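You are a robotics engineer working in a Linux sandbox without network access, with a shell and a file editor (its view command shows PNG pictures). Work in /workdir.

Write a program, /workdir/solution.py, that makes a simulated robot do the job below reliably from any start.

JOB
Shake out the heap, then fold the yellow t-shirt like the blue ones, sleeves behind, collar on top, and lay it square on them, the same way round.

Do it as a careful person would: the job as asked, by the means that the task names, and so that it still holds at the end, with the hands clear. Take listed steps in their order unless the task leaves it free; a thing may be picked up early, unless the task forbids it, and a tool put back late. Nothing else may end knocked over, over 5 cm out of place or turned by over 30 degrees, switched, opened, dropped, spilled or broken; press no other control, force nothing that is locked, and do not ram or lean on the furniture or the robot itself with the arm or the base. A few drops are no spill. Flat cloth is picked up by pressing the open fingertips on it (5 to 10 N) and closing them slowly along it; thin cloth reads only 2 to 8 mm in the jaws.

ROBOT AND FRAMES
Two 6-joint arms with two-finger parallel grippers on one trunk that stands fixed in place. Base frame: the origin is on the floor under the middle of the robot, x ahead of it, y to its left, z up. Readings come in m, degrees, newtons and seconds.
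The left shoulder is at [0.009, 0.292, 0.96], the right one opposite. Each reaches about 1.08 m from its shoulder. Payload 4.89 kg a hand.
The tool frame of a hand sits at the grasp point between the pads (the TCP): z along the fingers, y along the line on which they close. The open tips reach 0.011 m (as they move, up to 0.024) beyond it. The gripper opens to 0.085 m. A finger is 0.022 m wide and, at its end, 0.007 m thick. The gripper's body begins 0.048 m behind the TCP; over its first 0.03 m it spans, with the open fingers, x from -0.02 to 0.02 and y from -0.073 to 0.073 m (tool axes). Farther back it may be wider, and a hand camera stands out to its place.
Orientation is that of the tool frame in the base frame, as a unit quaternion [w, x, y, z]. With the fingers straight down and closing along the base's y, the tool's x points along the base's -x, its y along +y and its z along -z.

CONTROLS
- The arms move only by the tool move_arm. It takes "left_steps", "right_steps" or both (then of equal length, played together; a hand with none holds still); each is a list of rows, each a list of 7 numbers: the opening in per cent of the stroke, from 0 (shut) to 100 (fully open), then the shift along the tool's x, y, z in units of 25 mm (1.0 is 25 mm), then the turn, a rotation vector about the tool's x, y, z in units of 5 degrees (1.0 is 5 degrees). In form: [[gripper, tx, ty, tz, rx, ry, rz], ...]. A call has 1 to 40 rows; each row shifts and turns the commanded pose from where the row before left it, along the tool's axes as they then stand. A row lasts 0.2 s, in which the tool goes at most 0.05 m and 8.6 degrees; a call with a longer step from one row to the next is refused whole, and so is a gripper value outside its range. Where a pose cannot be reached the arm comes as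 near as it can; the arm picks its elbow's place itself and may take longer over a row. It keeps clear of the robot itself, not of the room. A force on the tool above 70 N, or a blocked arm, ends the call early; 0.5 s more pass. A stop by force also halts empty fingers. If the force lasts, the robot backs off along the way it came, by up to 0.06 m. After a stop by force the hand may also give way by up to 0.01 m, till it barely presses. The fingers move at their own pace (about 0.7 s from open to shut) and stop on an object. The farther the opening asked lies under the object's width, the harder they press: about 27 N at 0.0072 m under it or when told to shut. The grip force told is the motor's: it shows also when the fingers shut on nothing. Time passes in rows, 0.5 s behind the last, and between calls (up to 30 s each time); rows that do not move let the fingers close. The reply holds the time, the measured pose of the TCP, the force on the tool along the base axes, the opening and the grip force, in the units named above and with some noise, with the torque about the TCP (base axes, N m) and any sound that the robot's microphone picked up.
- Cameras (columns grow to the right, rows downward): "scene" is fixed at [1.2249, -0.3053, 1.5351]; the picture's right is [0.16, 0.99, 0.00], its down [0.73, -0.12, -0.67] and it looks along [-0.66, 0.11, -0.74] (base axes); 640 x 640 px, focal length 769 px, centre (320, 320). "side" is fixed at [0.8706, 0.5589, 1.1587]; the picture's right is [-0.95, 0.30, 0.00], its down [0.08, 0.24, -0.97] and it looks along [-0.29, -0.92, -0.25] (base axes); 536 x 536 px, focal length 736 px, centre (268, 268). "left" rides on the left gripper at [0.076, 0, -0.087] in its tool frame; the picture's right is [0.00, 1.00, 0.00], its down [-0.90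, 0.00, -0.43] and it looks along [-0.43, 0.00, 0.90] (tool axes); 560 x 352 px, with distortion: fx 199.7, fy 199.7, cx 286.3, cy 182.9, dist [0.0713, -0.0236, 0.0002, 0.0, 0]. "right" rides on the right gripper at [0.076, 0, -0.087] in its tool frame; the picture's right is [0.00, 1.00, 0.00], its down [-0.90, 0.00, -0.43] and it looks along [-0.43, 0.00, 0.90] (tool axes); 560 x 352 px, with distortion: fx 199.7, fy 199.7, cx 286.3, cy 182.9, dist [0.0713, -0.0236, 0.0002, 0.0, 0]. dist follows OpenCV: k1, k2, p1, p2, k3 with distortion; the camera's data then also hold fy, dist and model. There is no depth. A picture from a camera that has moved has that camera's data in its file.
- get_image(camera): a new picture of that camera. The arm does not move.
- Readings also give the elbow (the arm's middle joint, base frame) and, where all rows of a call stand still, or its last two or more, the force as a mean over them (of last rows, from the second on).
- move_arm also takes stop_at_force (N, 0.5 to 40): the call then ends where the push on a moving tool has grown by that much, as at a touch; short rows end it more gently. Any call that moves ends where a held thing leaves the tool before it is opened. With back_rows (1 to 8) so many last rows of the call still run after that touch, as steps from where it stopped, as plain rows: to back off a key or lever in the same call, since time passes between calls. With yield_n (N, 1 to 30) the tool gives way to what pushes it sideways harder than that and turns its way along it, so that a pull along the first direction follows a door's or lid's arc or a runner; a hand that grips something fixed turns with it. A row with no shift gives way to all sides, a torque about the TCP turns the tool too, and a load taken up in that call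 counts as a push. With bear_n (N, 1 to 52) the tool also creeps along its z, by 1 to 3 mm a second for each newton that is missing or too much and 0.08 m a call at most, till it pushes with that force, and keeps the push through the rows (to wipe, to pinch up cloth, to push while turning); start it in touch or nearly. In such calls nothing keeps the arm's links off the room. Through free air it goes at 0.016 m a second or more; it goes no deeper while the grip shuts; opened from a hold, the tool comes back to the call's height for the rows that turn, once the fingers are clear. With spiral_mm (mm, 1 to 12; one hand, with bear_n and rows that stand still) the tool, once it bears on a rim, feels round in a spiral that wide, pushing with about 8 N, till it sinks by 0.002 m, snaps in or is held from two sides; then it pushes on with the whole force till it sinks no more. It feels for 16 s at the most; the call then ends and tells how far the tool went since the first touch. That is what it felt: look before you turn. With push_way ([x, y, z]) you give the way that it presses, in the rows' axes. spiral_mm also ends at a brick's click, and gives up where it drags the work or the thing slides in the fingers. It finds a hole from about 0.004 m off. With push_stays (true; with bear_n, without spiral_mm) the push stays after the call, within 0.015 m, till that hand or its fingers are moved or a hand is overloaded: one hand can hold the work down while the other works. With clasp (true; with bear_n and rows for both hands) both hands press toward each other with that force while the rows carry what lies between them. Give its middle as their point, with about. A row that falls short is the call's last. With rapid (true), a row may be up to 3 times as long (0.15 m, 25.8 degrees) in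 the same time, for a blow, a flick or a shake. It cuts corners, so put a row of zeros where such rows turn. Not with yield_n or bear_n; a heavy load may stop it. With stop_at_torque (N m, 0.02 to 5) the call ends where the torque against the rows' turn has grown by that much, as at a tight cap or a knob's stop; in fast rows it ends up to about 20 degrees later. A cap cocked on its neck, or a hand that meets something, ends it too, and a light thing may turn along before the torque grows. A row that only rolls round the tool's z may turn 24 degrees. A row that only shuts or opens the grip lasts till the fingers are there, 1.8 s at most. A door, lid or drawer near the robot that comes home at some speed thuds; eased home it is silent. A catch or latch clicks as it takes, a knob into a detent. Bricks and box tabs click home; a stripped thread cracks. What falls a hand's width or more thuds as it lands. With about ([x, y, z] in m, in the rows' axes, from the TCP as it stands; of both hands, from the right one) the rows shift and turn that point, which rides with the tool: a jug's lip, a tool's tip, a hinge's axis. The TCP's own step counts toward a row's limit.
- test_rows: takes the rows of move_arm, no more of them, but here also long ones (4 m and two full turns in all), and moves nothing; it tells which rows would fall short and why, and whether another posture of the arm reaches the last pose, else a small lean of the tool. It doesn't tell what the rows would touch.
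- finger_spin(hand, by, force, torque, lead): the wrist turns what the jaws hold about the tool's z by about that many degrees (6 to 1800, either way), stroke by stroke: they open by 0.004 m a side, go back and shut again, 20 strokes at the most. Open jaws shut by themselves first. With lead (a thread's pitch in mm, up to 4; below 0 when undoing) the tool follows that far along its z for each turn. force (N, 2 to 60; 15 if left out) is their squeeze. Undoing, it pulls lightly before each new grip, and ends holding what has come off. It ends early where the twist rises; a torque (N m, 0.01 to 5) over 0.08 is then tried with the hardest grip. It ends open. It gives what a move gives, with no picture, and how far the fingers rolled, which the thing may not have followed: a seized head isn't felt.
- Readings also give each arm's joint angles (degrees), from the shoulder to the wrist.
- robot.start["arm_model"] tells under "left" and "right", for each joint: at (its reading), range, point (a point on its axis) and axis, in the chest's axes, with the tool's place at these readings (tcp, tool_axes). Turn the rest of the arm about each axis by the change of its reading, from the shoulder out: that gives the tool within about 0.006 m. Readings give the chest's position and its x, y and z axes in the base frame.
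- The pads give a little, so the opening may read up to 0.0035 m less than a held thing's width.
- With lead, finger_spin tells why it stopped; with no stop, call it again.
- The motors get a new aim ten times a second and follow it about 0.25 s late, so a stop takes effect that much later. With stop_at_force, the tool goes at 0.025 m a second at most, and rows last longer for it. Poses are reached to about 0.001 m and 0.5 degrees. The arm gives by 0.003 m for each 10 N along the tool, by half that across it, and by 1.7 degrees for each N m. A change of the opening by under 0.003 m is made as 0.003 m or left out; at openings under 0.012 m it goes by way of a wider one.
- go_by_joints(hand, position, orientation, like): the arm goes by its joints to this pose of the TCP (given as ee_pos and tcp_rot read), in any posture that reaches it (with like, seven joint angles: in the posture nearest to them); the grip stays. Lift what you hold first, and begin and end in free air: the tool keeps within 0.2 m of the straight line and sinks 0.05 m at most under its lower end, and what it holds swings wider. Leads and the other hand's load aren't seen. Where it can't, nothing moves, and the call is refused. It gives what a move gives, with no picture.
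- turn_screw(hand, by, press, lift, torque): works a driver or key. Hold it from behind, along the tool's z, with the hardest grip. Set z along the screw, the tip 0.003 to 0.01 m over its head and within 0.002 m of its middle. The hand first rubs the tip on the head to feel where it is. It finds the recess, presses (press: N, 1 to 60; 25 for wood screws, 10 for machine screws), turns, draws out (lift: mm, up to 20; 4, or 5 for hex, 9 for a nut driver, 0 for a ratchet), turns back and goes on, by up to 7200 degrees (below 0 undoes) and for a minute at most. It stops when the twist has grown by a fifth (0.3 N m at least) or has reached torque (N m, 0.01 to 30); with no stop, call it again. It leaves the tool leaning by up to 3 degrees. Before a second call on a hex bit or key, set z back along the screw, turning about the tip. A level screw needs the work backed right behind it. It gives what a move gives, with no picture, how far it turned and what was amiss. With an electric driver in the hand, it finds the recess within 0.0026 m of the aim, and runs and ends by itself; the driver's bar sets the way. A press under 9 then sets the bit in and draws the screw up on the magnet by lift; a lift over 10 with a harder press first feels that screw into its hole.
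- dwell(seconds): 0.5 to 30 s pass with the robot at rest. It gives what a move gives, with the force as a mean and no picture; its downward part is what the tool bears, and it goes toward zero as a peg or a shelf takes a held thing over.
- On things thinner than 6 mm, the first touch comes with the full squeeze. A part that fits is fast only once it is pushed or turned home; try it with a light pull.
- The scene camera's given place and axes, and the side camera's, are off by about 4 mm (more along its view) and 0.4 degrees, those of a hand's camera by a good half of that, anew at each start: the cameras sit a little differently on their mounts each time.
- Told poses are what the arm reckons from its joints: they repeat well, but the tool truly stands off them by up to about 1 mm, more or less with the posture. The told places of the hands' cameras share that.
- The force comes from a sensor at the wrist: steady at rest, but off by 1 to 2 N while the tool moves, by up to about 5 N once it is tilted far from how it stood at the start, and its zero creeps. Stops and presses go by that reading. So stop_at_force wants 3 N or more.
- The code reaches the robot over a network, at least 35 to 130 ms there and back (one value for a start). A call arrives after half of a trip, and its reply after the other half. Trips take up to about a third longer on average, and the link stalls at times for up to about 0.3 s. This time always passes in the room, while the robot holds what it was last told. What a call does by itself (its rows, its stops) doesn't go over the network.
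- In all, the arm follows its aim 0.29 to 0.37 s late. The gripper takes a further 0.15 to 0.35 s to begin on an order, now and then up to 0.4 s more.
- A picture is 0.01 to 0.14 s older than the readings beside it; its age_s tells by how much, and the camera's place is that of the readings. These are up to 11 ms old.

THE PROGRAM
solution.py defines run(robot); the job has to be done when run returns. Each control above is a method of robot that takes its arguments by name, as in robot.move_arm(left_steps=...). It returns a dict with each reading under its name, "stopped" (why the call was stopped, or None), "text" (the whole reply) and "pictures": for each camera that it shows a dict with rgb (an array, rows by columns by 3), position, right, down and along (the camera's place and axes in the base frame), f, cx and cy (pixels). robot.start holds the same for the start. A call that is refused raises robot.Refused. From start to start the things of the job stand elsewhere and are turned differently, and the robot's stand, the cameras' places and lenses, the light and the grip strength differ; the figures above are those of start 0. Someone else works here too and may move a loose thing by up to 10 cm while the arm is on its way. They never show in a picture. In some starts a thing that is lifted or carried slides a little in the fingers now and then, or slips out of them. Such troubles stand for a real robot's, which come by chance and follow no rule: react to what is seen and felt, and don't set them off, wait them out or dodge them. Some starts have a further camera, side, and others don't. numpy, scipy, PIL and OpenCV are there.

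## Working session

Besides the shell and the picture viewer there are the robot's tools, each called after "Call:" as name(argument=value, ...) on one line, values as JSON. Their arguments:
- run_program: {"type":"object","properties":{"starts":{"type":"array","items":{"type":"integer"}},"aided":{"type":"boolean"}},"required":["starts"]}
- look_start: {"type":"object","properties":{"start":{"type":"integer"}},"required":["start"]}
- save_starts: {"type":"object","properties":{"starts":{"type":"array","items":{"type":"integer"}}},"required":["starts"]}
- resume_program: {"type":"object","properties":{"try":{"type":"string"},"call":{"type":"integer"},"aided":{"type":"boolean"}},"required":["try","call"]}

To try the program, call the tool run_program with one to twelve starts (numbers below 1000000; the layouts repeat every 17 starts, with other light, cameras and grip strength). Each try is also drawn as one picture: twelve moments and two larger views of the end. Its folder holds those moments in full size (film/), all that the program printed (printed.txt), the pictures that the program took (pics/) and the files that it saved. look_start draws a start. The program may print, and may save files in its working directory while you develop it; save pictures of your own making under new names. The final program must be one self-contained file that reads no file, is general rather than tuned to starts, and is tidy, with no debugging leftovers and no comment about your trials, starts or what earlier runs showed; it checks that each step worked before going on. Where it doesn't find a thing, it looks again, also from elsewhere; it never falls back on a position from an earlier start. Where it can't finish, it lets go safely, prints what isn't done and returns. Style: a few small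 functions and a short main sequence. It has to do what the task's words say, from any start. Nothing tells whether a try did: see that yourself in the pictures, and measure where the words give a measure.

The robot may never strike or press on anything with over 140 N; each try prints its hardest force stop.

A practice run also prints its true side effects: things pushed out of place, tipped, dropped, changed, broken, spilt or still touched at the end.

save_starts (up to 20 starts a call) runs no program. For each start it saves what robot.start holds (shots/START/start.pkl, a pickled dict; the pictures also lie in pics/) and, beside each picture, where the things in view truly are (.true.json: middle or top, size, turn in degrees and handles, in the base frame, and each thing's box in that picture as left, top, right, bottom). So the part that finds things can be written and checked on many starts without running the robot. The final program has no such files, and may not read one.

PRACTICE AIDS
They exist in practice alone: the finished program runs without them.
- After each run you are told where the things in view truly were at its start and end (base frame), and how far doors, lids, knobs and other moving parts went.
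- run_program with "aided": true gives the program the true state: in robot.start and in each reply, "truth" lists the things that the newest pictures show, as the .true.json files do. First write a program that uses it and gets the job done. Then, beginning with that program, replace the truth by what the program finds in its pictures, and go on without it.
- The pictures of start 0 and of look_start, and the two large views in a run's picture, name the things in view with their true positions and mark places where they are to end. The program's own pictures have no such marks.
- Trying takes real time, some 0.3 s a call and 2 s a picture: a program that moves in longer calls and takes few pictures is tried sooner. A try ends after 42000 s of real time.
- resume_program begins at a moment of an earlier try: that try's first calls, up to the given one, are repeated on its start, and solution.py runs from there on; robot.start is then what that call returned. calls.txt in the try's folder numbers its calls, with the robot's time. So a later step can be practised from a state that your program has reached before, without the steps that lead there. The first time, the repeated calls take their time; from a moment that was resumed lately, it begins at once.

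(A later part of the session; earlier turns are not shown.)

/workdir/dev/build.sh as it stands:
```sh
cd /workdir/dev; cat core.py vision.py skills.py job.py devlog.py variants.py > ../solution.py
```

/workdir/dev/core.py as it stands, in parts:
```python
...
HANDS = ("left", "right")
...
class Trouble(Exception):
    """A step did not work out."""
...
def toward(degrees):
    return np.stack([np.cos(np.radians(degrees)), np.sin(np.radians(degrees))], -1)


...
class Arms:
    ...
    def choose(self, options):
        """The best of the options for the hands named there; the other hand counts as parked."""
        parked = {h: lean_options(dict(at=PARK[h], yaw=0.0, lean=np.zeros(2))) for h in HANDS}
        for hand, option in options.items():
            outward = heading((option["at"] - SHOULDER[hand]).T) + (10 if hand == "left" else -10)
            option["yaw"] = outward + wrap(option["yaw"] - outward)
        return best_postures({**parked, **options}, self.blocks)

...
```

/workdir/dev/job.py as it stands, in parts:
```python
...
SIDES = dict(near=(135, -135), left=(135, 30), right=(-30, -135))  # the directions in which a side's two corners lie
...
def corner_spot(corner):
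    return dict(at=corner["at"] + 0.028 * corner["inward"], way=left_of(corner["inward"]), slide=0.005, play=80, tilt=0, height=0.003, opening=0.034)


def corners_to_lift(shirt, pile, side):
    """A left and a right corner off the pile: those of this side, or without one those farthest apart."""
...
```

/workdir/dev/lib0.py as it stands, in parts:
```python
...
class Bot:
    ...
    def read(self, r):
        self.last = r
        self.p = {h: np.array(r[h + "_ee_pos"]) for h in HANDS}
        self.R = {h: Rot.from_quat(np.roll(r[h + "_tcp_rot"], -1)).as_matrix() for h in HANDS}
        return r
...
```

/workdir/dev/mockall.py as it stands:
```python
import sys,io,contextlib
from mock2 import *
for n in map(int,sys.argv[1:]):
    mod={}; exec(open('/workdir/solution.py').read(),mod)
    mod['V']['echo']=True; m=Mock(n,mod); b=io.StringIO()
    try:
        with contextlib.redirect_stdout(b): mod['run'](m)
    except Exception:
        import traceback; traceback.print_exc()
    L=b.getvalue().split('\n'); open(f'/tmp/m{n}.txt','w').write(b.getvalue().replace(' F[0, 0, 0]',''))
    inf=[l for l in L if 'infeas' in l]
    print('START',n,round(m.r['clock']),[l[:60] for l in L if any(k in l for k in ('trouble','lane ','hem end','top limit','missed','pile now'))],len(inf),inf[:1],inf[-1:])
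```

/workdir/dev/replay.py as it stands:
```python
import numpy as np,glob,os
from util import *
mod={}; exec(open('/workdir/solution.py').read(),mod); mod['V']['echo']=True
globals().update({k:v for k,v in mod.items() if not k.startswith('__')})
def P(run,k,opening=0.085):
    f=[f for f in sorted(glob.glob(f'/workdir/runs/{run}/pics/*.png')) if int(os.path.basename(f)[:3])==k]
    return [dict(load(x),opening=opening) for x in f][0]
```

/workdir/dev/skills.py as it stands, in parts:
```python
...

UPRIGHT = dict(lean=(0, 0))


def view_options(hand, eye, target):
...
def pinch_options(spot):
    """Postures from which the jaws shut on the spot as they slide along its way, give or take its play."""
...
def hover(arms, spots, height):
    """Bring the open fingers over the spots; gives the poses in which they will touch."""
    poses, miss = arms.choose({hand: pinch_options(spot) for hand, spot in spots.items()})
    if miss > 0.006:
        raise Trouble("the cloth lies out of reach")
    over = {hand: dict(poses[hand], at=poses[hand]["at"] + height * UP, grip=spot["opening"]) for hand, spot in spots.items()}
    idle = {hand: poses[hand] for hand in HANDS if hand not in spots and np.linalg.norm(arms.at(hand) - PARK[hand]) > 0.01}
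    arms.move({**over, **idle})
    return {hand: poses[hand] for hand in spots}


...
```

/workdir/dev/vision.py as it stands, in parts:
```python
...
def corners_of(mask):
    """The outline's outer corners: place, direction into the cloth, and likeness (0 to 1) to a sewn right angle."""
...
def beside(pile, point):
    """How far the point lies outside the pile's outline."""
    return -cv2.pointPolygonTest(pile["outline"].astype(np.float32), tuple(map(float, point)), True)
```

```bash
cd /workdir/dev; cat job.py
```

```text
# ---------------------------------------------------------------- the job

AHEAD = np.array([1.0, 0.0])
CUFF_SPAN = 0.39                                    # a little less than the shirt measures between the held cuffs
HEM_MARK, SLEEVE_MARK, TOP_MARK = 0.022, 0.3, 0.38  # distances from the hem at which the sides are taken
SLEEVE_TUCK = {-1: 0.0, 1: 0.01}                    # how far inside the pile's width the right (-1) and left (1) side are folded
HEM_TUCK = {-1: 0.012, 1: 0.022}                    # more at the hem, so that it ends hidden under the shoulders
SIDES = dict(near=(135, -135), left=(135, 30), right=(-30, -135))  # the directions in which a side's two corners lie
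NEAREST = 0.34                                      # nearer than this, both hands abreast meet the robot
ROLL = 0.055                                        # height at which the collar is drawn over the shirt
DRAWN_BY_LIFT = ((0.01, 0.036, 0.069, 0.11, 0.21), (0.04, 0.1, 0.15, 0.2, 0.3))  # how far the hem follows the lifted collar


def survey(arms):
    """The pile, and where the shirt lies. Tells the arms that a wall may stand right behind the shirt."""
    pictures = look(arms, (0.6, -0.05), left=above((0.55, 0.3), 0.58), right=above((0.55, -0.15), 0.58))
    shirt = footprint(pictures, 0.02) or footprint(look(arms, (0.55, 0.6), left=above((0.55, 0.6), 0.58)), 0.02)
    if not shirt:
        raise Trouble("the yellow shirt is not to be seen")
    pile = find_pile(arms, bluest(pictures, np.array([0.55, 0.0])))
    shirt = see_shirt(arms, shirt["middle"], height=0.02)
    wall = max(0.87, GRID[shirt["mask"]][:, 0].max())
    log("wall", wall)  # DEV
    arms.blocks["wall"] = (np.array([wall + 0.5, 0]), AHEAD, np.array([0.5, 2]), TABLE + 0.18)
    return pile, shirt["middle"]


def find_pile(arms, place):
    """Look at the blue shirts from straight above, and tell the arms of them."""
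    for height in (0.42, 0.42, 0.5, 0.58, 0.5):
        pictures = look(arms, place, right=above(place - (0.02, 0), height))
        pile = pile_in(pictures)
        if pile and np.linalg.norm(pile["middle"] - place) < 0.025:
            arms.blocks["pile"] = (pile["middle"], pile["along"], np.array([pile["length"], pile["width"]]) / 2, TABLE + PILE_HEIGHT + 0.016)
            log("pile", pile["middle"], pile["along"], pile["length"], pile["width"])  # DEV
            return pile
        place = bluest(pictures, place)
    raise Trouble("the blue shirts are not to be seen")


def see_shirt(arms, place, eye=0.56, height=0.003):
    """The whole shirt, seen from above."""
    for eye in (eye, 0.56, 0.62):
        hand = "left" if place[1] > -0.05 else "right"
        shirt = footprint(look(arms, place, **{hand: above(place - (0.08 * eye, 0), eye)}), height)
        if shirt and shirt["whole"]:
            return shirt
        place = shirt["middle"] - (0.03, 0) if shirt else place
    raise Trouble("the yellow shirt is not to be seen")


def lane_beside(pile):
    """The line to the left of the pile on which the spread shirt, sleeves near and hem far, has room."""
    x, y = pile["outline"].T
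    least = np.max(y + np.where(x < 0.52, 0.22, 0.172))
    return max(0.2, least + np.interp(least, (0.4, 0.55), (0.04, 0)))


def corner_spot(corner):
    return dict(at=corner["at"] + 0.028 * corner["inward"], way=left_of(corner["inward"]), slide=0.005, play=80, tilt=0, height=0.003, opening=0.034)


def corners_to_lift(shirt, pile, side):
    """A left and a right corner off the pile: those of this side, or without one those farthest apart."""
    corners = [c for c in corners_of(shirt["mask"]) if beside(pile, corner_spot(c)["at"]) > 0.015] if shirt else []
    pairs = [(a, b) for a in corners for b in corners if a["at"][1] > b["at"][1] and np.linalg.norm(a["at"] - b["at"]) > 0.1]
    if not pairs:
        raise Trouble("no corners of the shirt are to be seen")

    def merit(pair):
        a, b = (corner["at"] for corner in pair)
        outermost = np.sum(toward(np.array(SIDES[side])) * [a, b]) if side else np.linalg.norm(a - b)
        return outermost + 0.02 * sum(corner["likeness"] for corner in pair)

    return max(pairs, key=merit)


def shake_out(arms, place, pile, side):
    """Lift the heap, or a side of the shirt, by two corners, spread it, shake it and trail it down toward the robot; gives its place."""
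    heaped = side is None
    shirt = footprint(look(arms, place, left=above(place + (-0.08, 0.13), 0.33), right=above(place + (-0.03, -0.15), 0.33))) if heaped \
        else see_shirt(arms, place, height=0.008)
    pair, lane = corners_to_lift(shirt, pile, side), lane_beside(pile)
    log("corners", side, pair)  # DEV
    pinch(arms, dict(shirt, heaped=True), {hand: corner_spot(corner) for hand, corner in zip(HANDS, pair)})
    hang = abreast(0.6, lane, 0.44, min(CUFF_SPAN, span_of(arms) + 0.1 * heaped), **UPRIGHT)
    for hand, corner, other in zip(HANDS, pair, (-90, 90)):
        hang[hand]["yaw"] = np.clip(arms.pose[hand]["yaw"] + wrap(other - heading(corner["inward"])), -90, 110)
    arms.move({h: dict(at=arms.at(h) + (0.25 * (0.6 - arms.at(h)[0]), 0, 0.28)) for h in HANDS}, hang)
    span = stretch(arms, CUFF_SPAN)
    if V.get("shakedrop"): arms.move({V["shakedrop"]: dict(grip=0.03), "rows": 3}); arms.move({V.pop("shakedrop"): dict(grip=0.0), "rows": 3}); raise Missed("test drop")  # DEV
    high, low = (dict(abreast(0.6, lane, height, span), rigid=True) for height in (0.44, 0.33))
    arms.move(low, low, high, high, low, low, high, high, rapid=True)
    arms.move(abreast(0.67, lane, 0.31, span, **UPRIGHT), abreast(0.365, lane, 0.025, span, **UPRIGHT))
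    release(arms, HANDS, opening=0.045)
    return np.array([0.48, lane])


def lay_out(arms, shirt, hem, lane):
    """Lift the shirt by the corners of its hem till it hangs free and trail it out flat, away from the robot; gives its place."""
    ends = hem["corners"]
    pinch(arms, shirt, {hand: dict(edge_spot(end + 0.015 * unit(other - end), hem["along"], play=50), yaw=yaw)
                        for hand, end, other, yaw in zip(HANDS, ends, ends[::-1], (-90, -100))})
    span = span_of(arms)
    yaws = {h: arms.pose[h]["yaw"] + wrap(90 - heading(ends[0] - ends[1])) for h in HANDS}
    limits = {turn: min(0.79, farthest(arms, lane, dict(yaws, right=yaws["right"] + turn))) for turn in (0, -10, -20, -30, 10)}
    turn = max(limits, key=lambda turn: limits[turn] - 0.0012 * abs(turn))
    limit, yaws["right"] = limits[turn], yaws["right"] + turn
    end = min(0.755, limit - 0.01)
    log("hem end", end, turn)  # DEV
    hang = {hand: dict(pose, yaw=yaws[hand]) for hand, pose in abreast(max(0.27, end - 0.44), lane, 0.47, span, **UPRIGHT).items()}
    arms.move(abreast(max(0.4, between(arms)[0] - 0.08), lane, 0.25, span, **UPRIGHT), hang)
    if V.get("drop"): arms.move({V["drop"]: dict(grip=0.03), "rows": 3}); arms.move({V.pop("drop"): dict(grip=0.0), "rows": 3}); raise Missed("test drop")  # DEV
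    arms.move(shifted(arms, (0, 0), -0.05, rows=2), abreast(end - 0.06, lane, 0.035, span, **UPRIGHT))
    arms.move(dict(abreast(end, lane, 0.009, span, **UPRIGHT), step=0.03))
    release(arms, HANDS, AHEAD, wipe=min(0.02, limit - end - 0.008))
    return np.array([end - 0.2, lane])


def lies_flat(shirt, hem):
    """Whether the shirt lies on its face with all of its body spread out."""
    mask, middle, along = shirt["mask"], hem["middle"], hem["along"]
    log("flat", shirt["prints"], along, extent(mask, middle, along, 0.08), cover(mask, middle, along, (0.015, 0.36), (-0.135, 0.135)))  # DEV
    return not shirt["prints"] and along @ AHEAD < -0.9 and extent(mask, middle, along, 0.08) > 0.4 \
        and cover(mask, middle, along, (0.015, 0.36), (-0.135, 0.135)) > 0.98


def spread(arms, place, pile):
    """Shake the shirt out, by one side after another till its hem shows, and lay it flat on its face; gives its place and width."""
    lane, lay_outs_left, sides = lane_beside(pile), 0, itertools.cycle(("near", "left", "right", "left"))
    for _ in range(9):
        shirt = see_shirt(arms, place)
        hem, place = find_hem(shirt), shirt["middle"]
        log("area", shirt["mask"].sum() * CELL ** 2, "hem", bool(hem))  # DEV
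        if hem and lies_flat(shirt, hem):
            return place, 2 * hem["half"]
        try:
            if hem and lay_outs_left:
                place, lay_outs_left = lay_out(arms, shirt, hem, lane), lay_outs_left - 1
            else:
                heaped = shirt["mask"].sum() * CELL ** 2 < 0.055 and abs(place[1] - lane) > 0.1
                place, lay_outs_left = shake_out(arms, place, pile, None if heaped else next(sides)), 2
        except Missed as missed:
            log("missed", missed)  # DEV
            let_go(arms)
    raise Trouble("the shirt would not lie flat")


def fold_in(arms, place, pile, side, mark, guide):
    """Turn in the left (1) or right (-1) edge at mark from the hem, if the shirt is wider there than the pile.

    It is measured from a straight side edge: guide holds how far that runs, and how far left of the middle it lies."""
    shirt = see_shirt(arms, place)
    corner, along = side_edge(shirt["mask"], guide["left"] * left_of(AHEAD), np.linspace(0.04, guide["length"], 7))
    out = -side * left_of(along)
    hem = corner + guide["left"] * left_of(along)
    hem += (0.1 - extent(shirt["mask"], hem + 0.1 * along, -along)) * along
    cells = GRID[shirt["mask"]] - hem
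    root = hem + max(mark, cells[np.argmax(cells @ (out - along))] @ along + 0.02) * along
    reach, line = extent(shirt["mask"], root, out), pile["width"] / 2
    log("fold in", side, mark, "hem", hem, along, "beyond", round(reach - line, 4))  # DEV
    if reach < line + (0.012 if mark == HEM_MARK else 0.02):
        return
    while beside(pile, root + reach * out) < 0.046 and reach > line + 0.05:
        reach -= CELL
    tuck, height, arch = (HEM_TUCK[side], 0.013, 0.4) if mark == HEM_MARK else (SLEEVE_TUCK[side], 0.02, 0.58)
    line -= tuck
    target = min(2 * line - reach, 0.4 * reach + 0.6 * line - 0.054)
    turn_over(arms, shirt, root + reach * out, hem + mark * along + target * out, -out, height, arch)


def fold_sides(arms, place, pile, body):
    """Turn each sleeve onto the back, then the hem's corner on its side, then whatever still stands out."""
    left_seam, right_fold = dict(length=0.2, left=body / 2), dict(length=0.34, left=-pile["width"] / 2)
    for side, guide in ((-1, left_seam), (1, right_fold)):
        retried(fold_in, arms, place, pile, side, SLEEVE_MARK, left_seam)
        for mark in (HEM_MARK, TOP_MARK, SLEEVE_MARK, HEM_MARK):
            retried(fold_in, arms, place, pile, side, mark, guide)


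def end_spots(shirt, band, bite, aside, height):
    """Spots for the two hands on the near end of the band."""
    way = band["along"]
    middle, _, widths = middle_line(shirt["mask"], band["middle"] - (band["length"] / 2 - 0.04) * way, way, (0, 0.02, 0.04, 0.06))
    aside = np.clip(widths.min() / 2 - 0.016, 0.058, aside)
    lines = [middle + side * aside * left_of(way) for side in (1, -1)]
    reach = [extent(shirt["mask"], line, -way) for line in lines]
    return {hand: dict(edge_spot(line - max(reach) * way, way, bite + np.ptp(reach), height, 40, 6), yaw=yaw)
            for hand, line, yaw in zip(HANDS, lines, (-90, 90))}


def slide_ahead(arms, place):
    """If the collar lies too near the robot for both hands, draw the shirt ahead under the left hand's fingertips."""
    band = band_of(see_shirt(arms, place)["mask"], AHEAD)
    way = band["along"]
    short = NEAREST + 0.035 - (band["middle"] - band["length"] / 2 * way)[0]
    if short > 0.04:
        spot = dict(at=band["middle"] + (band["length"] / 2 - 0.05) * way, way=left_of(way), slide=0, play=0, tilt=0, height=0, opening=STROKE)
        start = hover(arms, dict(left=spot), 0.08)["left"]["at"]
        arms.move(dict(left=dict(at=start), step=0.03, rigid=True))
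        arms.move(dict(left={}, rows=5, rigid=True), dict(left=dict(at=start + np.append(short * way, 0)), step=0.015, rigid=True), bear_n=4)
        arms.move(dict(left=dict(at=arms.at("left") + 0.08 * UP), rigid=True))


def lower_half(arms, way):
    """The middle of the hem, and how far the fold's right end leads its left; each hand's camera sees the edge on its side."""
    corners, folds = [], []
    for hand, out in zip(HANDS, (left_of(way), -left_of(way))):
        mask, _, seen = shirt_in(arms.picture(hand), 0.007)
        u, v = ((GRID[mask] - between(arms)) @ np.c_[way, out]).T
        u, v = (values[(np.abs(u) < 0.3) & (np.abs(v - 0.09) < 0.05)] for values in (u, v))
        if (u > 0).sum() * CELL ** 2 < 0.0002:
            raise Missed("the hem is not where it should be")
        rim = u[v > v.max() - 0.04]
        for ends, sign in ((corners, 1), (folds, -1)):
            edge = v[sign * u > np.max(sign * rim) - 0.04].max()
            ends.append(between(arms) + sign * np.max(sign * u[v > edge - 0.025]) * way + edge * out)
        if not seen[cell_of(folds[-1] - 0.01 * way - 0.025 * out)] or not seen[cell_of(folds[-1] - 0.01 * way)]:
            folds.pop()
    log("hem seen from", between(arms), "middle", np.mean(corners, 0), "askew", round((corners[1] - corners[0]) @ way, 3), "lead", round((folds[1] - folds[0]) @ way, 4) if len(folds) == 2 else None)  # DEV
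    if abs((corners[1] - corners[0]) @ way) > 0.06:
        raise Missed("the hem is not where it should be")
    return np.mean(corners, 0), np.clip((folds[1] - folds[0]) @ way, -0.015, 0.015) if len(folds) == 2 else 0


def fold_top(arms, place):
    """Draw the hem within reach and roll the collar half over it, low so that the sleeves stay in; gives the packet's place."""
    shirt = see_shirt(arms, place)
    band = band_of(shirt["mask"], AHEAD)
    log("band", band)  # DEV
    if V.pop("again", 0): raise Trouble("test restart")  # DEV
    if band["length"] < 0.39 or np.abs(band["widths"] - 0.172).max() > 0.04:
        raise Trouble("the sides are not folded in evenly")
    way, hem = band["along"], band["middle"] + band["length"] / 2 * band["along"]
    pinch(arms, shirt, end_spots(shirt, band, 0.04, 0.07, 0.003))
    grips = {h: arms.at(h)[:2] - between(arms) for h in HANDS}

    def over(point, height):
        return dict({h: dict(at=above(point + grip, height), **UPRIGHT) for h, grip in grips.items()}, step=0.03)

    limit = farthest(arms, hem[1], {h: arms.pose[h]["yaw"] for h in HANDS}) - 0.035
    excess = max(0, hem[0] - limit + 0.01)
    pull = np.clip(between(arms)[0] - NEAREST, 0, excess)
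    turn, slack, hem = between(arms) - pull * way, max(excess - pull, 0.04), hem - excess * way
    log("top limit", limit, "excess", excess, "pull", pull)  # DEV

    def rolling(point, least):
        return over(point, max(least, np.interp((point - turn) @ way, (0, slack - 0.01), (slack, ROLL))))

    arms.move(over(turn, 0.04), over(turn, np.interp(excess - pull, *DRAWN_BY_LIFT)), over(turn, slack), rolling(turn + 0.03 * way, ROLL))
    for ahead, height in ((0.17, ROLL), (0.1, 0.095), (0.04, 0.09)):
        arms.move(rolling(hem - ahead * way, height))
        hem, lead = lower_half(arms, way)
        if ahead == 0.1 and V.pop("askew", 0): raise Missed("test askew")  # DEV
        grips.update({h: grips[h] + side * 0.4 * lead * way for h, side in zip(HANDS, (1, -1))})
    end = hem - (0.008 + max(0, hem[0] - limit - 0.015)) * way
    arms.move(over(end - 0.01 * way, 0.055), over(end, 0.018))
    release(arms, HANDS, way, wipe=0.02 - max(0, end[0] - limit), opening=0.022)
    return end - 0.07 * way


def stack(arms, place, pile):
    """Lift the packet by its fold and trail it onto the pile, from the pile's collar to its fold; gives the pile."""
    shirt = see_shirt(arms, place, 0.45, 0.012)
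    band = band_of(shirt["mask"], AHEAD)
    log("packet", band, shirt["prints"])  # DEV
    if not shirt["prints"] or band["length"] > 0.28 or band["width"] > 0.24:
        raise Trouble("the top is not folded over as it should be")
    way, length = band["along"], band["length"]
    pinch(arms, shirt, end_spots(shirt, band, 0.034, 0.064, 0.006))
    axes = np.c_[way, left_of(way)]
    held = {h: dict(at=(arms.at(h)[:2] - between(arms)) @ axes + (0, (between(arms) - band["middle"]) @ left_of(way)),
                    yaw=arms.pose[h]["yaw"] - heading(way)) for h in HANDS}

    def over_pile(ahead, height, **rest):
        axes = np.c_[pile["along"], left_of(pile["along"])]
        return dict({h: dict(at=above(pile["middle"] + axes @ (grip["at"] + (ahead, 0)), PILE_HEIGHT + height),
                             yaw=grip["yaw"] + heading(pile["along"]), **UPRIGHT) for h, grip in held.items()}, **rest)

    hang, end = length - 0.025, 0.037 - length / 2
    arms.move(shifted(arms, 0.08 * way, 0.14), shifted(arms, 0.1 * way, hang + 0.08), over_pile(length / 2 + 0.05, hang + 0.035))
    now = pile_in([arms.picture(hand) for hand in HANDS])
    log("pile now", now and (now["middle"] - pile["middle"], heading(now["along"]) - heading(pile["along"]), now["length"], now["width"]))  # DEV
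    if now and np.linalg.norm(now["middle"] - pile["middle"]) > 0.025:
        pile = dict(now, along=np.sign(now["along"] @ pile["along"]) * now["along"])
        arms.move(over_pile(length / 2 + 0.05, hang + 0.035))
    arms.move(over_pile(length / 2 + 0.05, hang - 0.015, step=0.03), over_pile(length / 2 - 0.04, hang - 0.025, step=0.03),
              over_pile(end + 0.03, 0.05, step=0.03), over_pile(end, 0.018, step=0.02))
    release(arms, HANDS, -pile["along"], wipe=0.015, opening=0.03)
    return pile


def report(arms, pile):
    """Look at the shirt on the pile and say whether it lies as it should."""
    shirt = footprint(look(arms, pile["middle"], right=above(pile["middle"] - (0.03, 0), 0.42)), PILE_HEIGHT + 0.016)
    if not shirt or not shirt["prints"]:
        raise Trouble("the shirt does not lie face up on the pile")
    box = box_of(shirt["mask"], pile["along"])
    shift = (box["middle"] - pile["middle"]) @ np.c_[pile["along"], left_of(pile["along"])]
    larger = np.array([box["length"] - pile["length"], box["width"] - pile["width"]])
    print("off", shift, "size", round(box["length"], 3), round(box["width"], 3), "fill", round(shirt["mask"].sum() * CELL ** 2 / box["length"] / box["width"], 3))  # DEV
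    arms.picture("scene")  # DEV
    edges, size = np.max(np.abs(shift) + np.abs(larger) / 2), np.abs(larger).max()
    print("Done:" if max(edges, size) <= 0.025 else "Not done neatly:",
          f"the shirt lies folded on the pile, its edges within {100 * edges:.1f} cm and its size within {100 * size:.1f} cm of the pile's.")


def do_job(arms, pile, place):
    place, body = spread(arms, place, pile)
    if V.get("flat") and not V.get("again") and not V.get("askew"): return print("flat again")  # DEV
    fold_sides(arms, place, pile, body)
    slide_ahead(arms, place)
    place = retried(fold_top, arms, place)
    report(arms, retried(stack, arms, place, find_pile(arms, pile["middle"])))


def run(robot):
    setup(robot)  # DEV
    arms, pile = Arms(robot), None
    for _ in range(3):
        try:
            pile, place = (pile, np.array([0.55, lane_beside(pile)])) if pile else survey(arms)
            return do_job(arms, pile, place)
        except (Trouble, robot.Refused) as trouble:
            print(f"A step failed: {trouble}.")
            log("trouble", trouble)  # DEV
            let_go(arms)
            if not V.pop("twice", 0): return arms.picture("scene")  # DEV
    print("Not done: the yellow shirt does not lie folded on the blue ones.")
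```

```bash
cd /workdir/dev; cat /tmp/t15.py; ls ../runs | tail -30
```

```text
import sys; sys.path.insert(0,'/workdir/dev')
from replay import *
import json
src=open('/workdir/solution.py').read(); m={}; exec(src,m); m['V']['echo']=1
import pickle
for run,k,n in (('026_start587219',137,5),('026_start587219',163,5),('026_start975124',102,4),('026_start975124',153,4),('026_start131352',53,10),('026_start131352',78,10),('026_start131352',97,10),('025_start109135',140,12)):
    sh=m['footprint']([P(run,k)],0.008)
    start=pickle.load(open(f'/workdir/shots/{n}/start.pkl','rb'))
    class R: pass
    r=R(); r.start=start; arms=m['Arms'](r)
    pile=dict(outline=np.array([[0.4,-0.3],[0.6,-0.3],[0.6,-0.1],[0.4,-0.1]]))
    for side in ('near','left','right'):
        pair=m['corners_to_lift'](sh,pile,side)
        poses,miss=arms.choose({h:m['pinch_options'](m['corner_spot'](c)) for h,c in zip(m['HANDS'],pair)})
        print(run,k,side,[np.round(c['at'],2).tolist() for c in pair],round(miss,3),[(round(float(p['yaw'])),np.round(p['lean']).tolist()) for p in poses.values()])
022_start787467
022_start802782
022_start84727
022_start890038
023_start84727
024_start84727
025_start109135
025_start17495
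025_start210061
025_start275468
025_start430613
025_start435517
025_start549108
025_start606692
025_start638400
025_start651719
025_start736547
025_start950097
026_start131352
026_start149718
026_start265774
026_start372941
026_start485613
026_start576856
026_start587219
026_start637067
026_start686619
026_start709408
026_start738052
026_start975124
```

```bash
cd /workdir/dev; cp job.py old_job11.py; python - <<'E'
s=open('job.py').read()
old=s[s.index("def corners_to_lift"):s.index("def shake_out")]
new='''def corners_to_lift(arms, shirt, pile, side):
    """A left and a right corner within reach and off the pile: those of this side, or without one those farthest apart."""
    corners = [c for c in corners_of(shirt["mask"]) if beside(pile, corner_spot(c)["at"]) > 0.015] if shirt else []
    pairs = [(a, b) for a in corners for b in corners if a["at"][1] > b["at"][1] and np.linalg.norm(a["at"] - b["at"]) > 0.1]

    def merit(pair):
        a, b = (corner["at"] for corner in pair)
        apart = np.linalg.norm(a - b)
        outermost = np.sum(toward(np.array(SIDES[side])) * [a, b]) + min(apart, 0.2) if side else apart
        return outermost + 0.02 * sum(corner["likeness"] for corner in pair)

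    for pair in sorted(pairs, key=merit, reverse=True)[:12]:
        if arms.choose({hand: pinch_options(corner_spot(corner)) for hand, corner in zip(HANDS, pair)})[1] <= SHORT:
            return pair
    raise Trouble("no two corners of the shirt are within reach")


'''
s=s.replace(old,new).replace("corners_to_lift(shirt, pile, side), lane","corners_to_lift(arms, shirt, pile, side), lane")
open('job.py','w').write(s)
s=open('skills.py').read()
s=s.replace('UPRIGHT = dict(lean=(0, 0))\n','UPRIGHT = dict(lean=(0, 0))\nSHORT = 0.006           # by so much a grasp may miss the planned clearances\n').replace("if miss > 0.006:","if miss > SHORT:")
open('skills.py','w').write(s)
E
bash build.sh; sed -i "s/m\['corners_to_lift'\](sh,pile,side)/m['corners_to_lift'](arms,sh,pile,side)/" /tmp/t15.py; time python /tmp/t15.py
```

```text
026_start587219 137 near [[0.37, 0.57], [0.35, 0.46]] 0.001 [(-64, [2.0, -5.0]), (146, [-17.0, 11.0])]
026_start587219 137 left [[0.37, 0.57], [0.63, 0.41]] 0.0 [(-64, [0.0, 0.0]), (88, [1.0, 30.0])]
026_start587219 137 right [[0.62, 0.57], [0.35, 0.46]] 0.0 [(49, [0.0, 0.0]), (6, [10.0, 1.0])]
026_start587219 163 near [[0.36, 0.72], [0.38, 0.28]] 0.0 [(-67, [0.0, 0.0]), (-71, [0.0, -0.0])]
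026_start587219 163 left [[0.36, 0.72], [0.52, 0.51]] 0.0 [(-67, [0.0, 0.0]), (41, [23.0, 20.0])]
026_start587219 163 right [[0.52, 0.51], [0.38, 0.28]] 0.0 [(21, [0.0, 0.0]), (-71, [0.0, -0.0])]
026_start975124 102 near [[0.78, 0.41], [0.35, 0.29]] 0.0 [(41, [0.0, 0.0]), (19, [0.0, 0.0])]
026_start975124 102 left [[0.35, 0.4], [0.78, 0.26]] 0.0 [(-19, [0.0, 0.0]), (84, [3.0, 25.0])]
026_start975124 102 right [[0.78, 0.41], [0.35, 0.29]] 0.0 [(41, [0.0, 0.0]), (19, [0.0, 0.0])]
026_start975124 153 near [[0.35, 0.55], [0.36, 0.11]] 0.0 [(-50, [0.0, 0.0]), (77, [0.0, 0.0])]
026_start975124 153 left [[0.35, 0.55], [0.61, 0.45]] 0.0 [(-50, [0.0, 0.0]), (42, [19.0, 17.0])]
026_start975124 153 right [[0.61, 0.45], [0.36, 0.11]] 0.0 [(22, [0.0, 0.0]), (77, [0.0, 0.0])]
026_start131352 53 near [[0.5, 0.41], [0.67, 0.29]] 0.0 [(-45, [0.0, 0.0]), (0, [5.0, 0.0])]
026_start131352 53 left [[0.5, 0.41], [0.67, 0.29]] 0.0 [(-45, [0.0, 0.0]), (0, [5.0, 0.0])]
026_start131352 53 right [[0.65, 0.39], [0.67, 0.29]] 0.0 [(-38, [12.0, -9.0]), (-10, [5.0, -1.0])]
026_start131352 78 near [[0.37, 0.33], [0.34, 0.08]] 0.0 [(-62, [0.0, 0.0]), (42, [0.0, 0.0])]
026_start131352 78 left [[0.37, 0.33], [0.59, 0.16]] 0.0 [(-62, [0.0, 0.0]), (-26, [0.0, -0.0])]
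026_start131352 78 right [[0.57, 0.08], [0.34, 0.08]] 0.0 [(-20, [-9.0, 3.0]), (42, [7.0, 7.0])]
026_start131352 97 near [[0.35, 0.4], [0.35, -0.01]] 0.0 [(-48, [0.0, 0.0]), (61, [0.0, 0.0])]
026_start131352 97 left [[0.35, 0.4], [0.59, 0.35]] 0.0 [(-48, [0.0, 0.0]), (49, [0.0, 0.0])]
026_start131352 97 right [[0.54, 0.13], [0.35, -0.01]] 0.0 [(-43, [0.0, -0.0]), (61, [0.0, 0.0])]
025_start109135 140 near [[0.46, 0.7], [0.36, 0.5]] 0.0 [(-68, [-2.0, 5.0]), (67, [8.0, 18.0])]
025_start109135 140 left [[0.46, 0.7], [0.62, 0.46]] 0.0 [(-78, [0.0, 0.0]), (73, [12.0, 38.0])]
025_start109135 140 right [[0.62, 0.62], [0.36, 0.5]] 0.0 [(43, [0.0, 0.0]), (47, [14.0, 15.0])]
real	0m6.636s
user	0m6.427s
sys	0m0.436s
```

```bash
cd /workdir/dev; (timeout 500 python mockall.py 0 5 12 16 2>&1 | tail -20); python - <<'E'
import random,os,re
used={int(re.search(r'start(\d+)',d).group(1)) for d in os.listdir('../runs') if 'start' in d}
random.seed(2027)
out=[]
for L in (4,5,10,11,2,3,7,16,12,13,8,9):
    while True:
        n=17*random.randrange(100,58000)+L
        if n not in used: break
    out.append(n)
print(out)
E
```

```text
START 0 162 ['hem end 0.755 0', 'top limit 0.765 excess 0.03000001525878903 pull 0.0300000152', 'pile now (array([-0.001,  0.   ]), np.float64(-0.12239837646'] 0 [] []
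START 5 164 ['hem end 0.755 0', 'top limit 0.6449999999999999 excess 0.14600000715255745 pull', 'pile now (array([-0.001, -0.   ]), np.float64(0.005968093872'] 2 ["   infeasible 0.0009 {'left': array([0.781, 0.654, 0.748]), 'right': array([0.781, 0.371, 0.748])}"] ["   infeasible 0.0009 {'left': array([0.781, 0.654, 0.748]), 'right': array([0.781, 0.371, 0.748])}"]
START 12 175 ['hem end 0.71 0', 'top limit 0.5349999999999998 excess 0.27800002193450946 pull', 'pile now (array([-0.001, -0.   ]), np.float64(-0.00309371948'] 0 [] []
START 16 177 ['hem end 0.7 0', 'top limit 0.5249999999999998 excess 0.2900000557899477 pull ', 'pile now (array([-0.001,  0.   ]), np.float64(0.330570220947'] 14 ["   infeasible 0.0034 {'left': array([0.606, 0.707, 0.742]), 'right': array([0.607, 0.421, 0.745])}"] ["   infeasible 0.0003 {'left': array([0.703, 0.702, 0.748]), 'right': array([0.703, 0.419, 0.748])}"]
[122387, 518709, 90365, 16807, 731648, 360981, 884704, 454137, 698831, 899551, 206133, 445970]
```

Call:
run_program(starts=[122387,518709,90365,16807,731648,360981,884704,454137,698831,899551,206133,445970], aided=true)

```text
start 122387: the program ran to its end; ended at 190 s after 125 calls; force stops 0; side effects: none; picture: runs/027_start122387/film.png
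truly, at the start (base frame, m): small yellow t-shirt middle [0.762, -0.004, 0.772], its own corners (two of the hem, then the upper outer ends) [[0.683, 0.005, 0.741], [0.756, 0.0, 0.741], [0.793, -0.11, 0.741], [0.721, 0.081, 0.741]], the middle of its top edge [0.84, -0.042, 0.745], 20% lying open
truly, at the end (base frame, m): small yellow t-shirt middle [0.463, -0.022, 0.796], its own corners (two of the hem, then the upper outer ends) [[0.548, -0.001, 0.791], [0.554, -0.03, 0.795], [0.445, 0.001, 0.805], [0.472, -0.022, 0.795]], the middle of its top edge [0.568, 0.011, 0.786], 24% lying open; folded blue t-shirt middle [0.469, -0.022, 0.771], turned -80.0 degrees; folded blue t-shirt middle [0.471, -0.024, 0.75], turned -83.0 degrees
off [0.003 0.006] size 0.216 0.162 fill 0.935
Done: the shirt lies folded on the pile, its edges within 1.4 cm and its size within 1.7 cm of the pile's.

start 518709: the program ran to its end; ended at 482 s after 251 calls; force stops 0; side effects: none; picture: runs/027_start518709/film.png
truly, at the start (base frame, m): small yellow t-shirt middle [0.799, 0.076, 0.772], its own corners (two of the hem, then the upper outer ends) [[0.725, 0.048, 0.741], [0.792, 0.077, 0.741], [0.875, -0.004, 0.741], [0.724, 0.133, 0.741]], the middle of its top edge [0.886, 0.079, 0.745], 21% lying open; folded blue t-shirt middle [0.503, 0.166, 0.771], turned -59.0 degrees; folded blue t-shirt middle [0.505, 0.155, 0.75], turned -61.0 degrees
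truly, at the end (base frame, m): small yellow t-shirt middle [0.456, 0.477, 0.751], its own corners (two of the hem, then the upper outer ends) [[0.36, 0.686, 0.748], [0.593, 0.672, 0.742], [0.559, 0.313, 0.742], [0.36, 0.319, 0.759]], the middle of its top edge [0.411, 0.339, 0.752], 59% lying open; folded blue t-shirt middle [0.503, 0.166, 0.771], turned -59.0 degrees; folded blue t-shirt middle [0.505, 0.155, 0.75], turned -61.0 degrees
A step failed: the sides are not folded in evenly.
A step failed: the shirt would not lie flat.

start 90365: the program ran to its end; ended at 280 s after 148 calls; force stops 0; side effects: none; picture: runs/027_start90365/film.png
truly, at the start (base frame, m): small yellow t-shirt middle [0.816, -0.246, 0.772], its own corners (two of the hem, then the upper outer ends) [[0.737, -0.238, 0.741], [0.81, -0.242, 0.741], [0.849, -0.352, 0.741], [0.774, -0.162, 0.741]], the middle of its top edge [0.896, -0.282, 0.745], 21% lying open; folded blue t-shirt middle [0.478, -0.235, 0.771], turned -99.0 degrees; folded blue t-shirt middle [0.475, -0.249, 0.75], turned -101.0 degrees
truly, at the end (base frame, m): small yellow t-shirt middle [0.452, 0.192, 0.753], its own corners (two of the hem, then the upper outer ends) [[0.544, 0.324, 0.742], [0.52, 0.071, 0.742], [0.494, 0.158, 0.752], [0.505, 0.356, 0.744]], the middle of its top edge [0.508, 0.154, 0.741], 37% lying open; folded blue t-shirt middle [0.478, -0.235, 0.771], turned -99.0 degrees; folded blue t-shirt middle [0.475, -0.249, 0.75], turned -101.0 degrees
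A step failed: the shirt would not lie flat.

start 16807: the program ran to its end; ended at 285 s after 154 calls; force stops 0; side effects: none; picture: runs/027_start16807/film.png
truly, at the start (base frame, m): small yellow t-shirt middle [0.779, 0.046, 0.772], its own corners (two of the hem, then the upper outer ends) [[0.702, 0.025, 0.741], [0.772, 0.048, 0.741], [0.847, -0.041, 0.741], [0.71, 0.11, 0.741]], the middle of its top edge [0.866, 0.04, 0.745], 21% lying open; folded blue t-shirt middle [0.499, -0.011, 0.771], turned -85.0 degrees; folded blue t-shirt middle [0.501, -0.016, 0.75], turned -87.0 degrees
truly, at the end (base frame, m): small yellow t-shirt middle [0.529, 0.322, 0.754], its own corners (two of the hem, then the upper outer ends) [[0.355, 0.453, 0.751], [0.388, 0.191, 0.756], [0.658, 0.214, 0.766], [0.649, 0.403, 0.77]], the middle of its top edge [0.624, 0.326, 0.742], 58% lying open; folded blue t-shirt middle [0.499, -0.011, 0.771], turned -85.0 degrees; folded blue t-shirt middle [0.501, -0.016, 0.75], turned -87.0 degrees
A step failed: the shirt would not lie flat.

start 731648: the program ran to its end; ended at 270 s after 140 calls; force stops 0; side effects: none; picture: runs/027_start731648/film.png
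truly, at the start (base frame, m): small yellow t-shirt middle [0.677, -0.077, 0.772], its own corners (two of the hem, then the upper outer ends) [[0.599, -0.091, 0.741], [0.67, -0.074, 0.741], [0.738, -0.168, 0.741], [0.613, -0.007, 0.741]], the middle of its top edge [0.763, -0.088, 0.745], 20% lying open; folded blue t-shirt middle [0.432, 0.054, 0.771], turned -69.0 degrees; folded blue t-shirt middle [0.435, 0.048, 0.75], turned -72.0 degrees
truly, at the end (base frame, m): small yellow t-shirt middle [0.571, 0.416, 0.747], its own corners (two of the hem, then the upper outer ends) [[0.464, 0.178, 0.742], [0.331, 0.441, 0.742], [0.516, 0.564, 0.744], [0.757, 0.296, 0.748]], the middle of its top edge [0.725, 0.526, 0.742], 79% lying open; green napkin middle [0.685, 0.914, 0.761], its own corners [[0.649, 0.925, 0.741], [0.584, 0.853, 0.741], [0.756, 0.764, 0.741], [0.759, 1.008, 0.741]], 33% lying open; folded blue t-shirt middle [0.432, 0.054, 0.771], turned -69.0 degrees; folded blue t-shirt middle [0.435, 0.048, 0.75], turned -72.0 degrees
A step failed: the shirt would not lie flat.

start 360981: the program ran to its end; ended at 322 s after 155 calls; force stops 0; side effects: none; picture: runs/027_start360981/film.png
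truly, at the start (base frame, m): small yellow t-shirt middle [0.758, -0.036, 0.772], its own corners (two of the hem, then the upper outer ends) [[0.679, -0.041, 0.741], [0.751, -0.032, 0.741], [0.808, -0.134, 0.741], [0.702, 0.041, 0.741]], the middle of its top edge [0.842, -0.057, 0.745], 20% lying open; folded blue t-shirt middle [0.497, 0.073, 0.771], turned -74.0 degrees; folded blue t-shirt middle [0.499, 0.07, 0.75], turned -77.0 degrees
truly, at the end (base frame, m): small yellow t-shirt middle [0.624, 0.426, 0.753], its own corners (two of the hem, then the upper outer ends) [[0.768, 0.277, 0.742], [0.64, 0.366, 0.742], [0.792, 0.571, 0.761], [0.43, 0.336, 0.746]], the middle of its top edge [0.588, 0.544, 0.743], 45% lying open; folded blue t-shirt middle [0.473, 0.081, 0.771], turned -74.0 degrees; folded blue t-shirt middle [0.487, 0.075, 0.75], turned -76.0 degrees
A step failed: the shirt would not lie flat.

start 884704: the program ran to its end; ended at 287 s after 151 calls; force stops 0; side effects: none; picture: runs/027_start884704/film.png
truly, at the start (base frame, m): small yellow t-shirt middle [0.693, -0.268, 0.772], its own corners (two of the hem, then the upper outer ends) [[0.613, -0.267, 0.741], [0.686, -0.264, 0.741], [0.735, -0.37, 0.741], [0.644, -0.187, 0.741]], the middle of its top edge [0.775, -0.297, 0.745], 20% lying open; folded blue t-shirt middle [0.383, -0.181, 0.771], turned -112.0 degrees; folded blue t-shirt middle [0.377, -0.184, 0.75], turned -114.0 degrees
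truly, at the end (base frame, m): small yellow t-shirt middle [0.491, 0.196, 0.754], its own corners (two of the hem, then the upper outer ends) [[0.622, 0.007, 0.756], [0.406, 0.135, 0.746], [0.364, 0.272, 0.741], [0.546, 0.258, 0.741]], the middle of its top edge [0.512, 0.225, 0.742], 49% lying open; folded blue t-shirt middle [0.383, -0.181, 0.771], turned -112.0 degrees; folded blue t-shirt middle [0.377, -0.184, 0.75], turned -114.0 degrees
A step failed: the shirt would not lie flat.

start 454137: the program ran to its end; ended at 225 s after 128 calls; force stops 0; side effects: none; picture: runs/027_start454137/film.png
truly, at the start (base frame, m): small yellow t-shirt middle [0.824, 0.18, 0.772], its own corners (two of the hem, then the upper outer ends) [[0.748, 0.157, 0.741], [0.816, 0.182, 0.741], [0.894, 0.095, 0.741], [0.753, 0.242, 0.741]], the middle of its top edge [0.911, 0.176, 0.745], 21% lying open; folded blue t-shirt middle [0.56, 0.264, 0.771], turned -68.0 degrees; folded blue t-shirt middle [0.562, 0.257, 0.75], turned -71.0 degrees
truly, at the end (base frame, m): small yellow t-shirt middle [0.553, 0.266, 0.797], its own corners (two of the hem, then the upper outer ends) [[0.616, 0.318, 0.804], [0.65, 0.259, 0.786], [0.583, 0.308, 0.809], [0.597, 0.313, 0.801]], the middle of its top edge [0.649, 0.305, 0.784], 27% lying open; folded blue t-shirt middle [0.56, 0.264, 0.771], turned -68.0 degrees; folded blue t-shirt middle [0.562, 0.257, 0.75], turned -71.0 degrees
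off [ 0.002 -0.003] size 0.228 0.186 fill 0.907
Done: the shirt lies folded on the pile, its edges within 0.8 cm and its size within 1.3 cm of the pile's.

start 698831: the program ran to its end; ended at 211 s after 128 calls; force stops 0; side effects: none; picture: runs/027_start698831/film.png
truly, at the start (base frame, m): small yellow t-shirt middle [0.717, 0.096, 0.772], its own corners (two of the hem, then the upper outer ends) [[0.643, 0.066, 0.741], [0.709, 0.097, 0.741], [0.795, 0.018, 0.741], [0.64, 0.151, 0.741]], the middle of its top edge [0.804, 0.101, 0.745], 20% lying open; folded blue t-shirt middle [0.518, 0.242, 0.771], turned -70.0 degrees; folded blue t-shirt middle [0.521, 0.236, 0.75], turned -73.0 degrees
truly, at the end (base frame, m): small yellow t-shirt middle [0.512, 0.239, 0.796], its own corners (two of the hem, then the upper outer ends) [[0.569, 0.303, 0.789], [0.626, 0.223, 0.794], [0.538, 0.221, 0.79], [0.48, 0.27, 0.796]], the middle of its top edge [0.614, 0.273, 0.784], 27% lying open; folded blue t-shirt middle [0.518, 0.242, 0.771], turned -70.0 degrees; folded blue t-shirt middle [0.521, 0.236, 0.75], turned -73.0 degrees
off [ 0.004 -0.002] size 0.22 0.189 fill 0.913
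Done: the shirt lies folded on the pile, its edges within 0.6 cm and its size within 0.8 cm of the pile's.

start 899551: the program ran to its end; ended at 202 s after 133 calls; force stops 0; side effects: none; picture: runs/027_start899551/film.png
truly, at the start (base frame, m): small yellow t-shirt middle [0.762, 0.063, 0.772], its own corners (two of the hem, then the upper outer ends) [[0.683, 0.069, 0.741], [0.756, 0.067, 0.741], [0.799, -0.041, 0.741], [0.718, 0.146, 0.741]], the middle of its top edge [0.842, 0.03, 0.745], 20% lying open; folded blue t-shirt middle [0.444, -0.025, 0.771], turned -90.0 degrees; folded blue t-shirt middle [0.443, -0.035, 0.75], turned -92.0 degrees
truly, at the end (base frame, m): small yellow t-shirt middle [0.436, -0.024, 0.796], its own corners (two of the hem, then the upper outer ends) [[0.528, 0.002, 0.794], [0.525, -0.034, 0.801], [0.443, -0.013, 0.811], [0.445, -0.016, 0.799]], the middle of its top edge [0.542, -0.032, 0.786], 25% lying open; folded blue t-shirt middle [0.444, -0.025, 0.771], turned -90.0 degrees; folded blue t-shirt middle [0.443, -0.035, 0.75], turned -92.0 degrees
off [0.004 0.007] size 0.219 0.188 fill 0.907
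Done: the shirt lies folded on the pile, its edges within 1.0 cm and its size within 0.6 cm of the pile's.

start 206133: the program ran to its end; ended at 201 s after 123 calls; force stops 0; side effects: none; picture: runs/027_start206133/film.png
truly, at the start (base frame, m): small yellow t-shirt middle [0.743, 0.08, 0.772], its own corners (two of the hem, then the upper outer ends) [[0.664, 0.084, 0.741], [0.737, 0.084, 0.741], [0.781, -0.024, 0.741], [0.697, 0.162, 0.741]], the middle of its top edge [0.824, 0.048, 0.745], 21% lying open; folded blue t-shirt middle [0.526, 0.113, 0.771], turned -96.0 degrees; folded blue t-shirt middle [0.523, 0.1, 0.75], turned -98.0 degrees
truly, at the end (base frame, m): small yellow t-shirt middle [0.517, 0.116, 0.796], its own corners (two of the hem, then the upper outer ends) [[0.577, 0.119, 0.803], [0.597, 0.088, 0.79], [0.552, 0.135, 0.8], [0.523, 0.116, 0.8]], the middle of its top edge [0.632, 0.114, 0.783], 27% lying open; folded blue t-shirt middle [0.526, 0.113, 0.771], turned -96.0 degrees; folded blue t-shirt middle [0.523, 0.1, 0.75], turned -98.0 degrees
off [0.004 0.004] size 0.223 0.179 fill 0.938
Done: the shirt lies folded on the pile, its edges within 0.8 cm and its size within 0.9 cm of the pile's.

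start 445970: the program ran to its end; ended at 210 s after 125 calls; force stops 0; side effects: none; picture: runs/027_start445970/film.png
truly, at the start (base frame, m): small yellow t-shirt middle [0.676, -0.035, 0.772], its own corners (two of the hem, then the upper outer ends) [[0.6, -0.057, 0.741], [0.668, -0.033, 0.741], [0.746, -0.121, 0.741], [0.606, 0.028, 0.741]], the middle of its top edge [0.763, -0.039, 0.745], 21% lying open; folded blue t-shirt middle [0.381, 0.062, 0.771], turned -66.0 degrees
truly, at the end (base frame, m): small yellow t-shirt middle [0.376, 0.061, 0.796], its own corners (two of the hem, then the upper outer ends) [[0.447, 0.102, 0.806], [0.477, 0.077, 0.799], [0.38, 0.105, 0.806], [0.385, 0.061, 0.797]], the middle of its top edge [0.473, 0.099, 0.794], 25% lying open; folded blue t-shirt middle [0.381, 0.062, 0.771], turned -66.0 degrees; folded blue t-shirt middle [0.383, 0.053, 0.75], turned -69.0 degrees; green napkin middle [0.685, 0.914, 0.761], its own corners [[0.649, 0.925, 0.741], [0.584, 0.853, 0.741], [0.756, 0.764, 0.741], [0.759, 1.008, 0.741]], 33% lying open
off [0.003 0.002] size 0.213 0.168 fill 0.966
Done: the shirt lies folded on the pile, its edges within 0.6 cm and its size within 0.8 cm of the pile's.
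```

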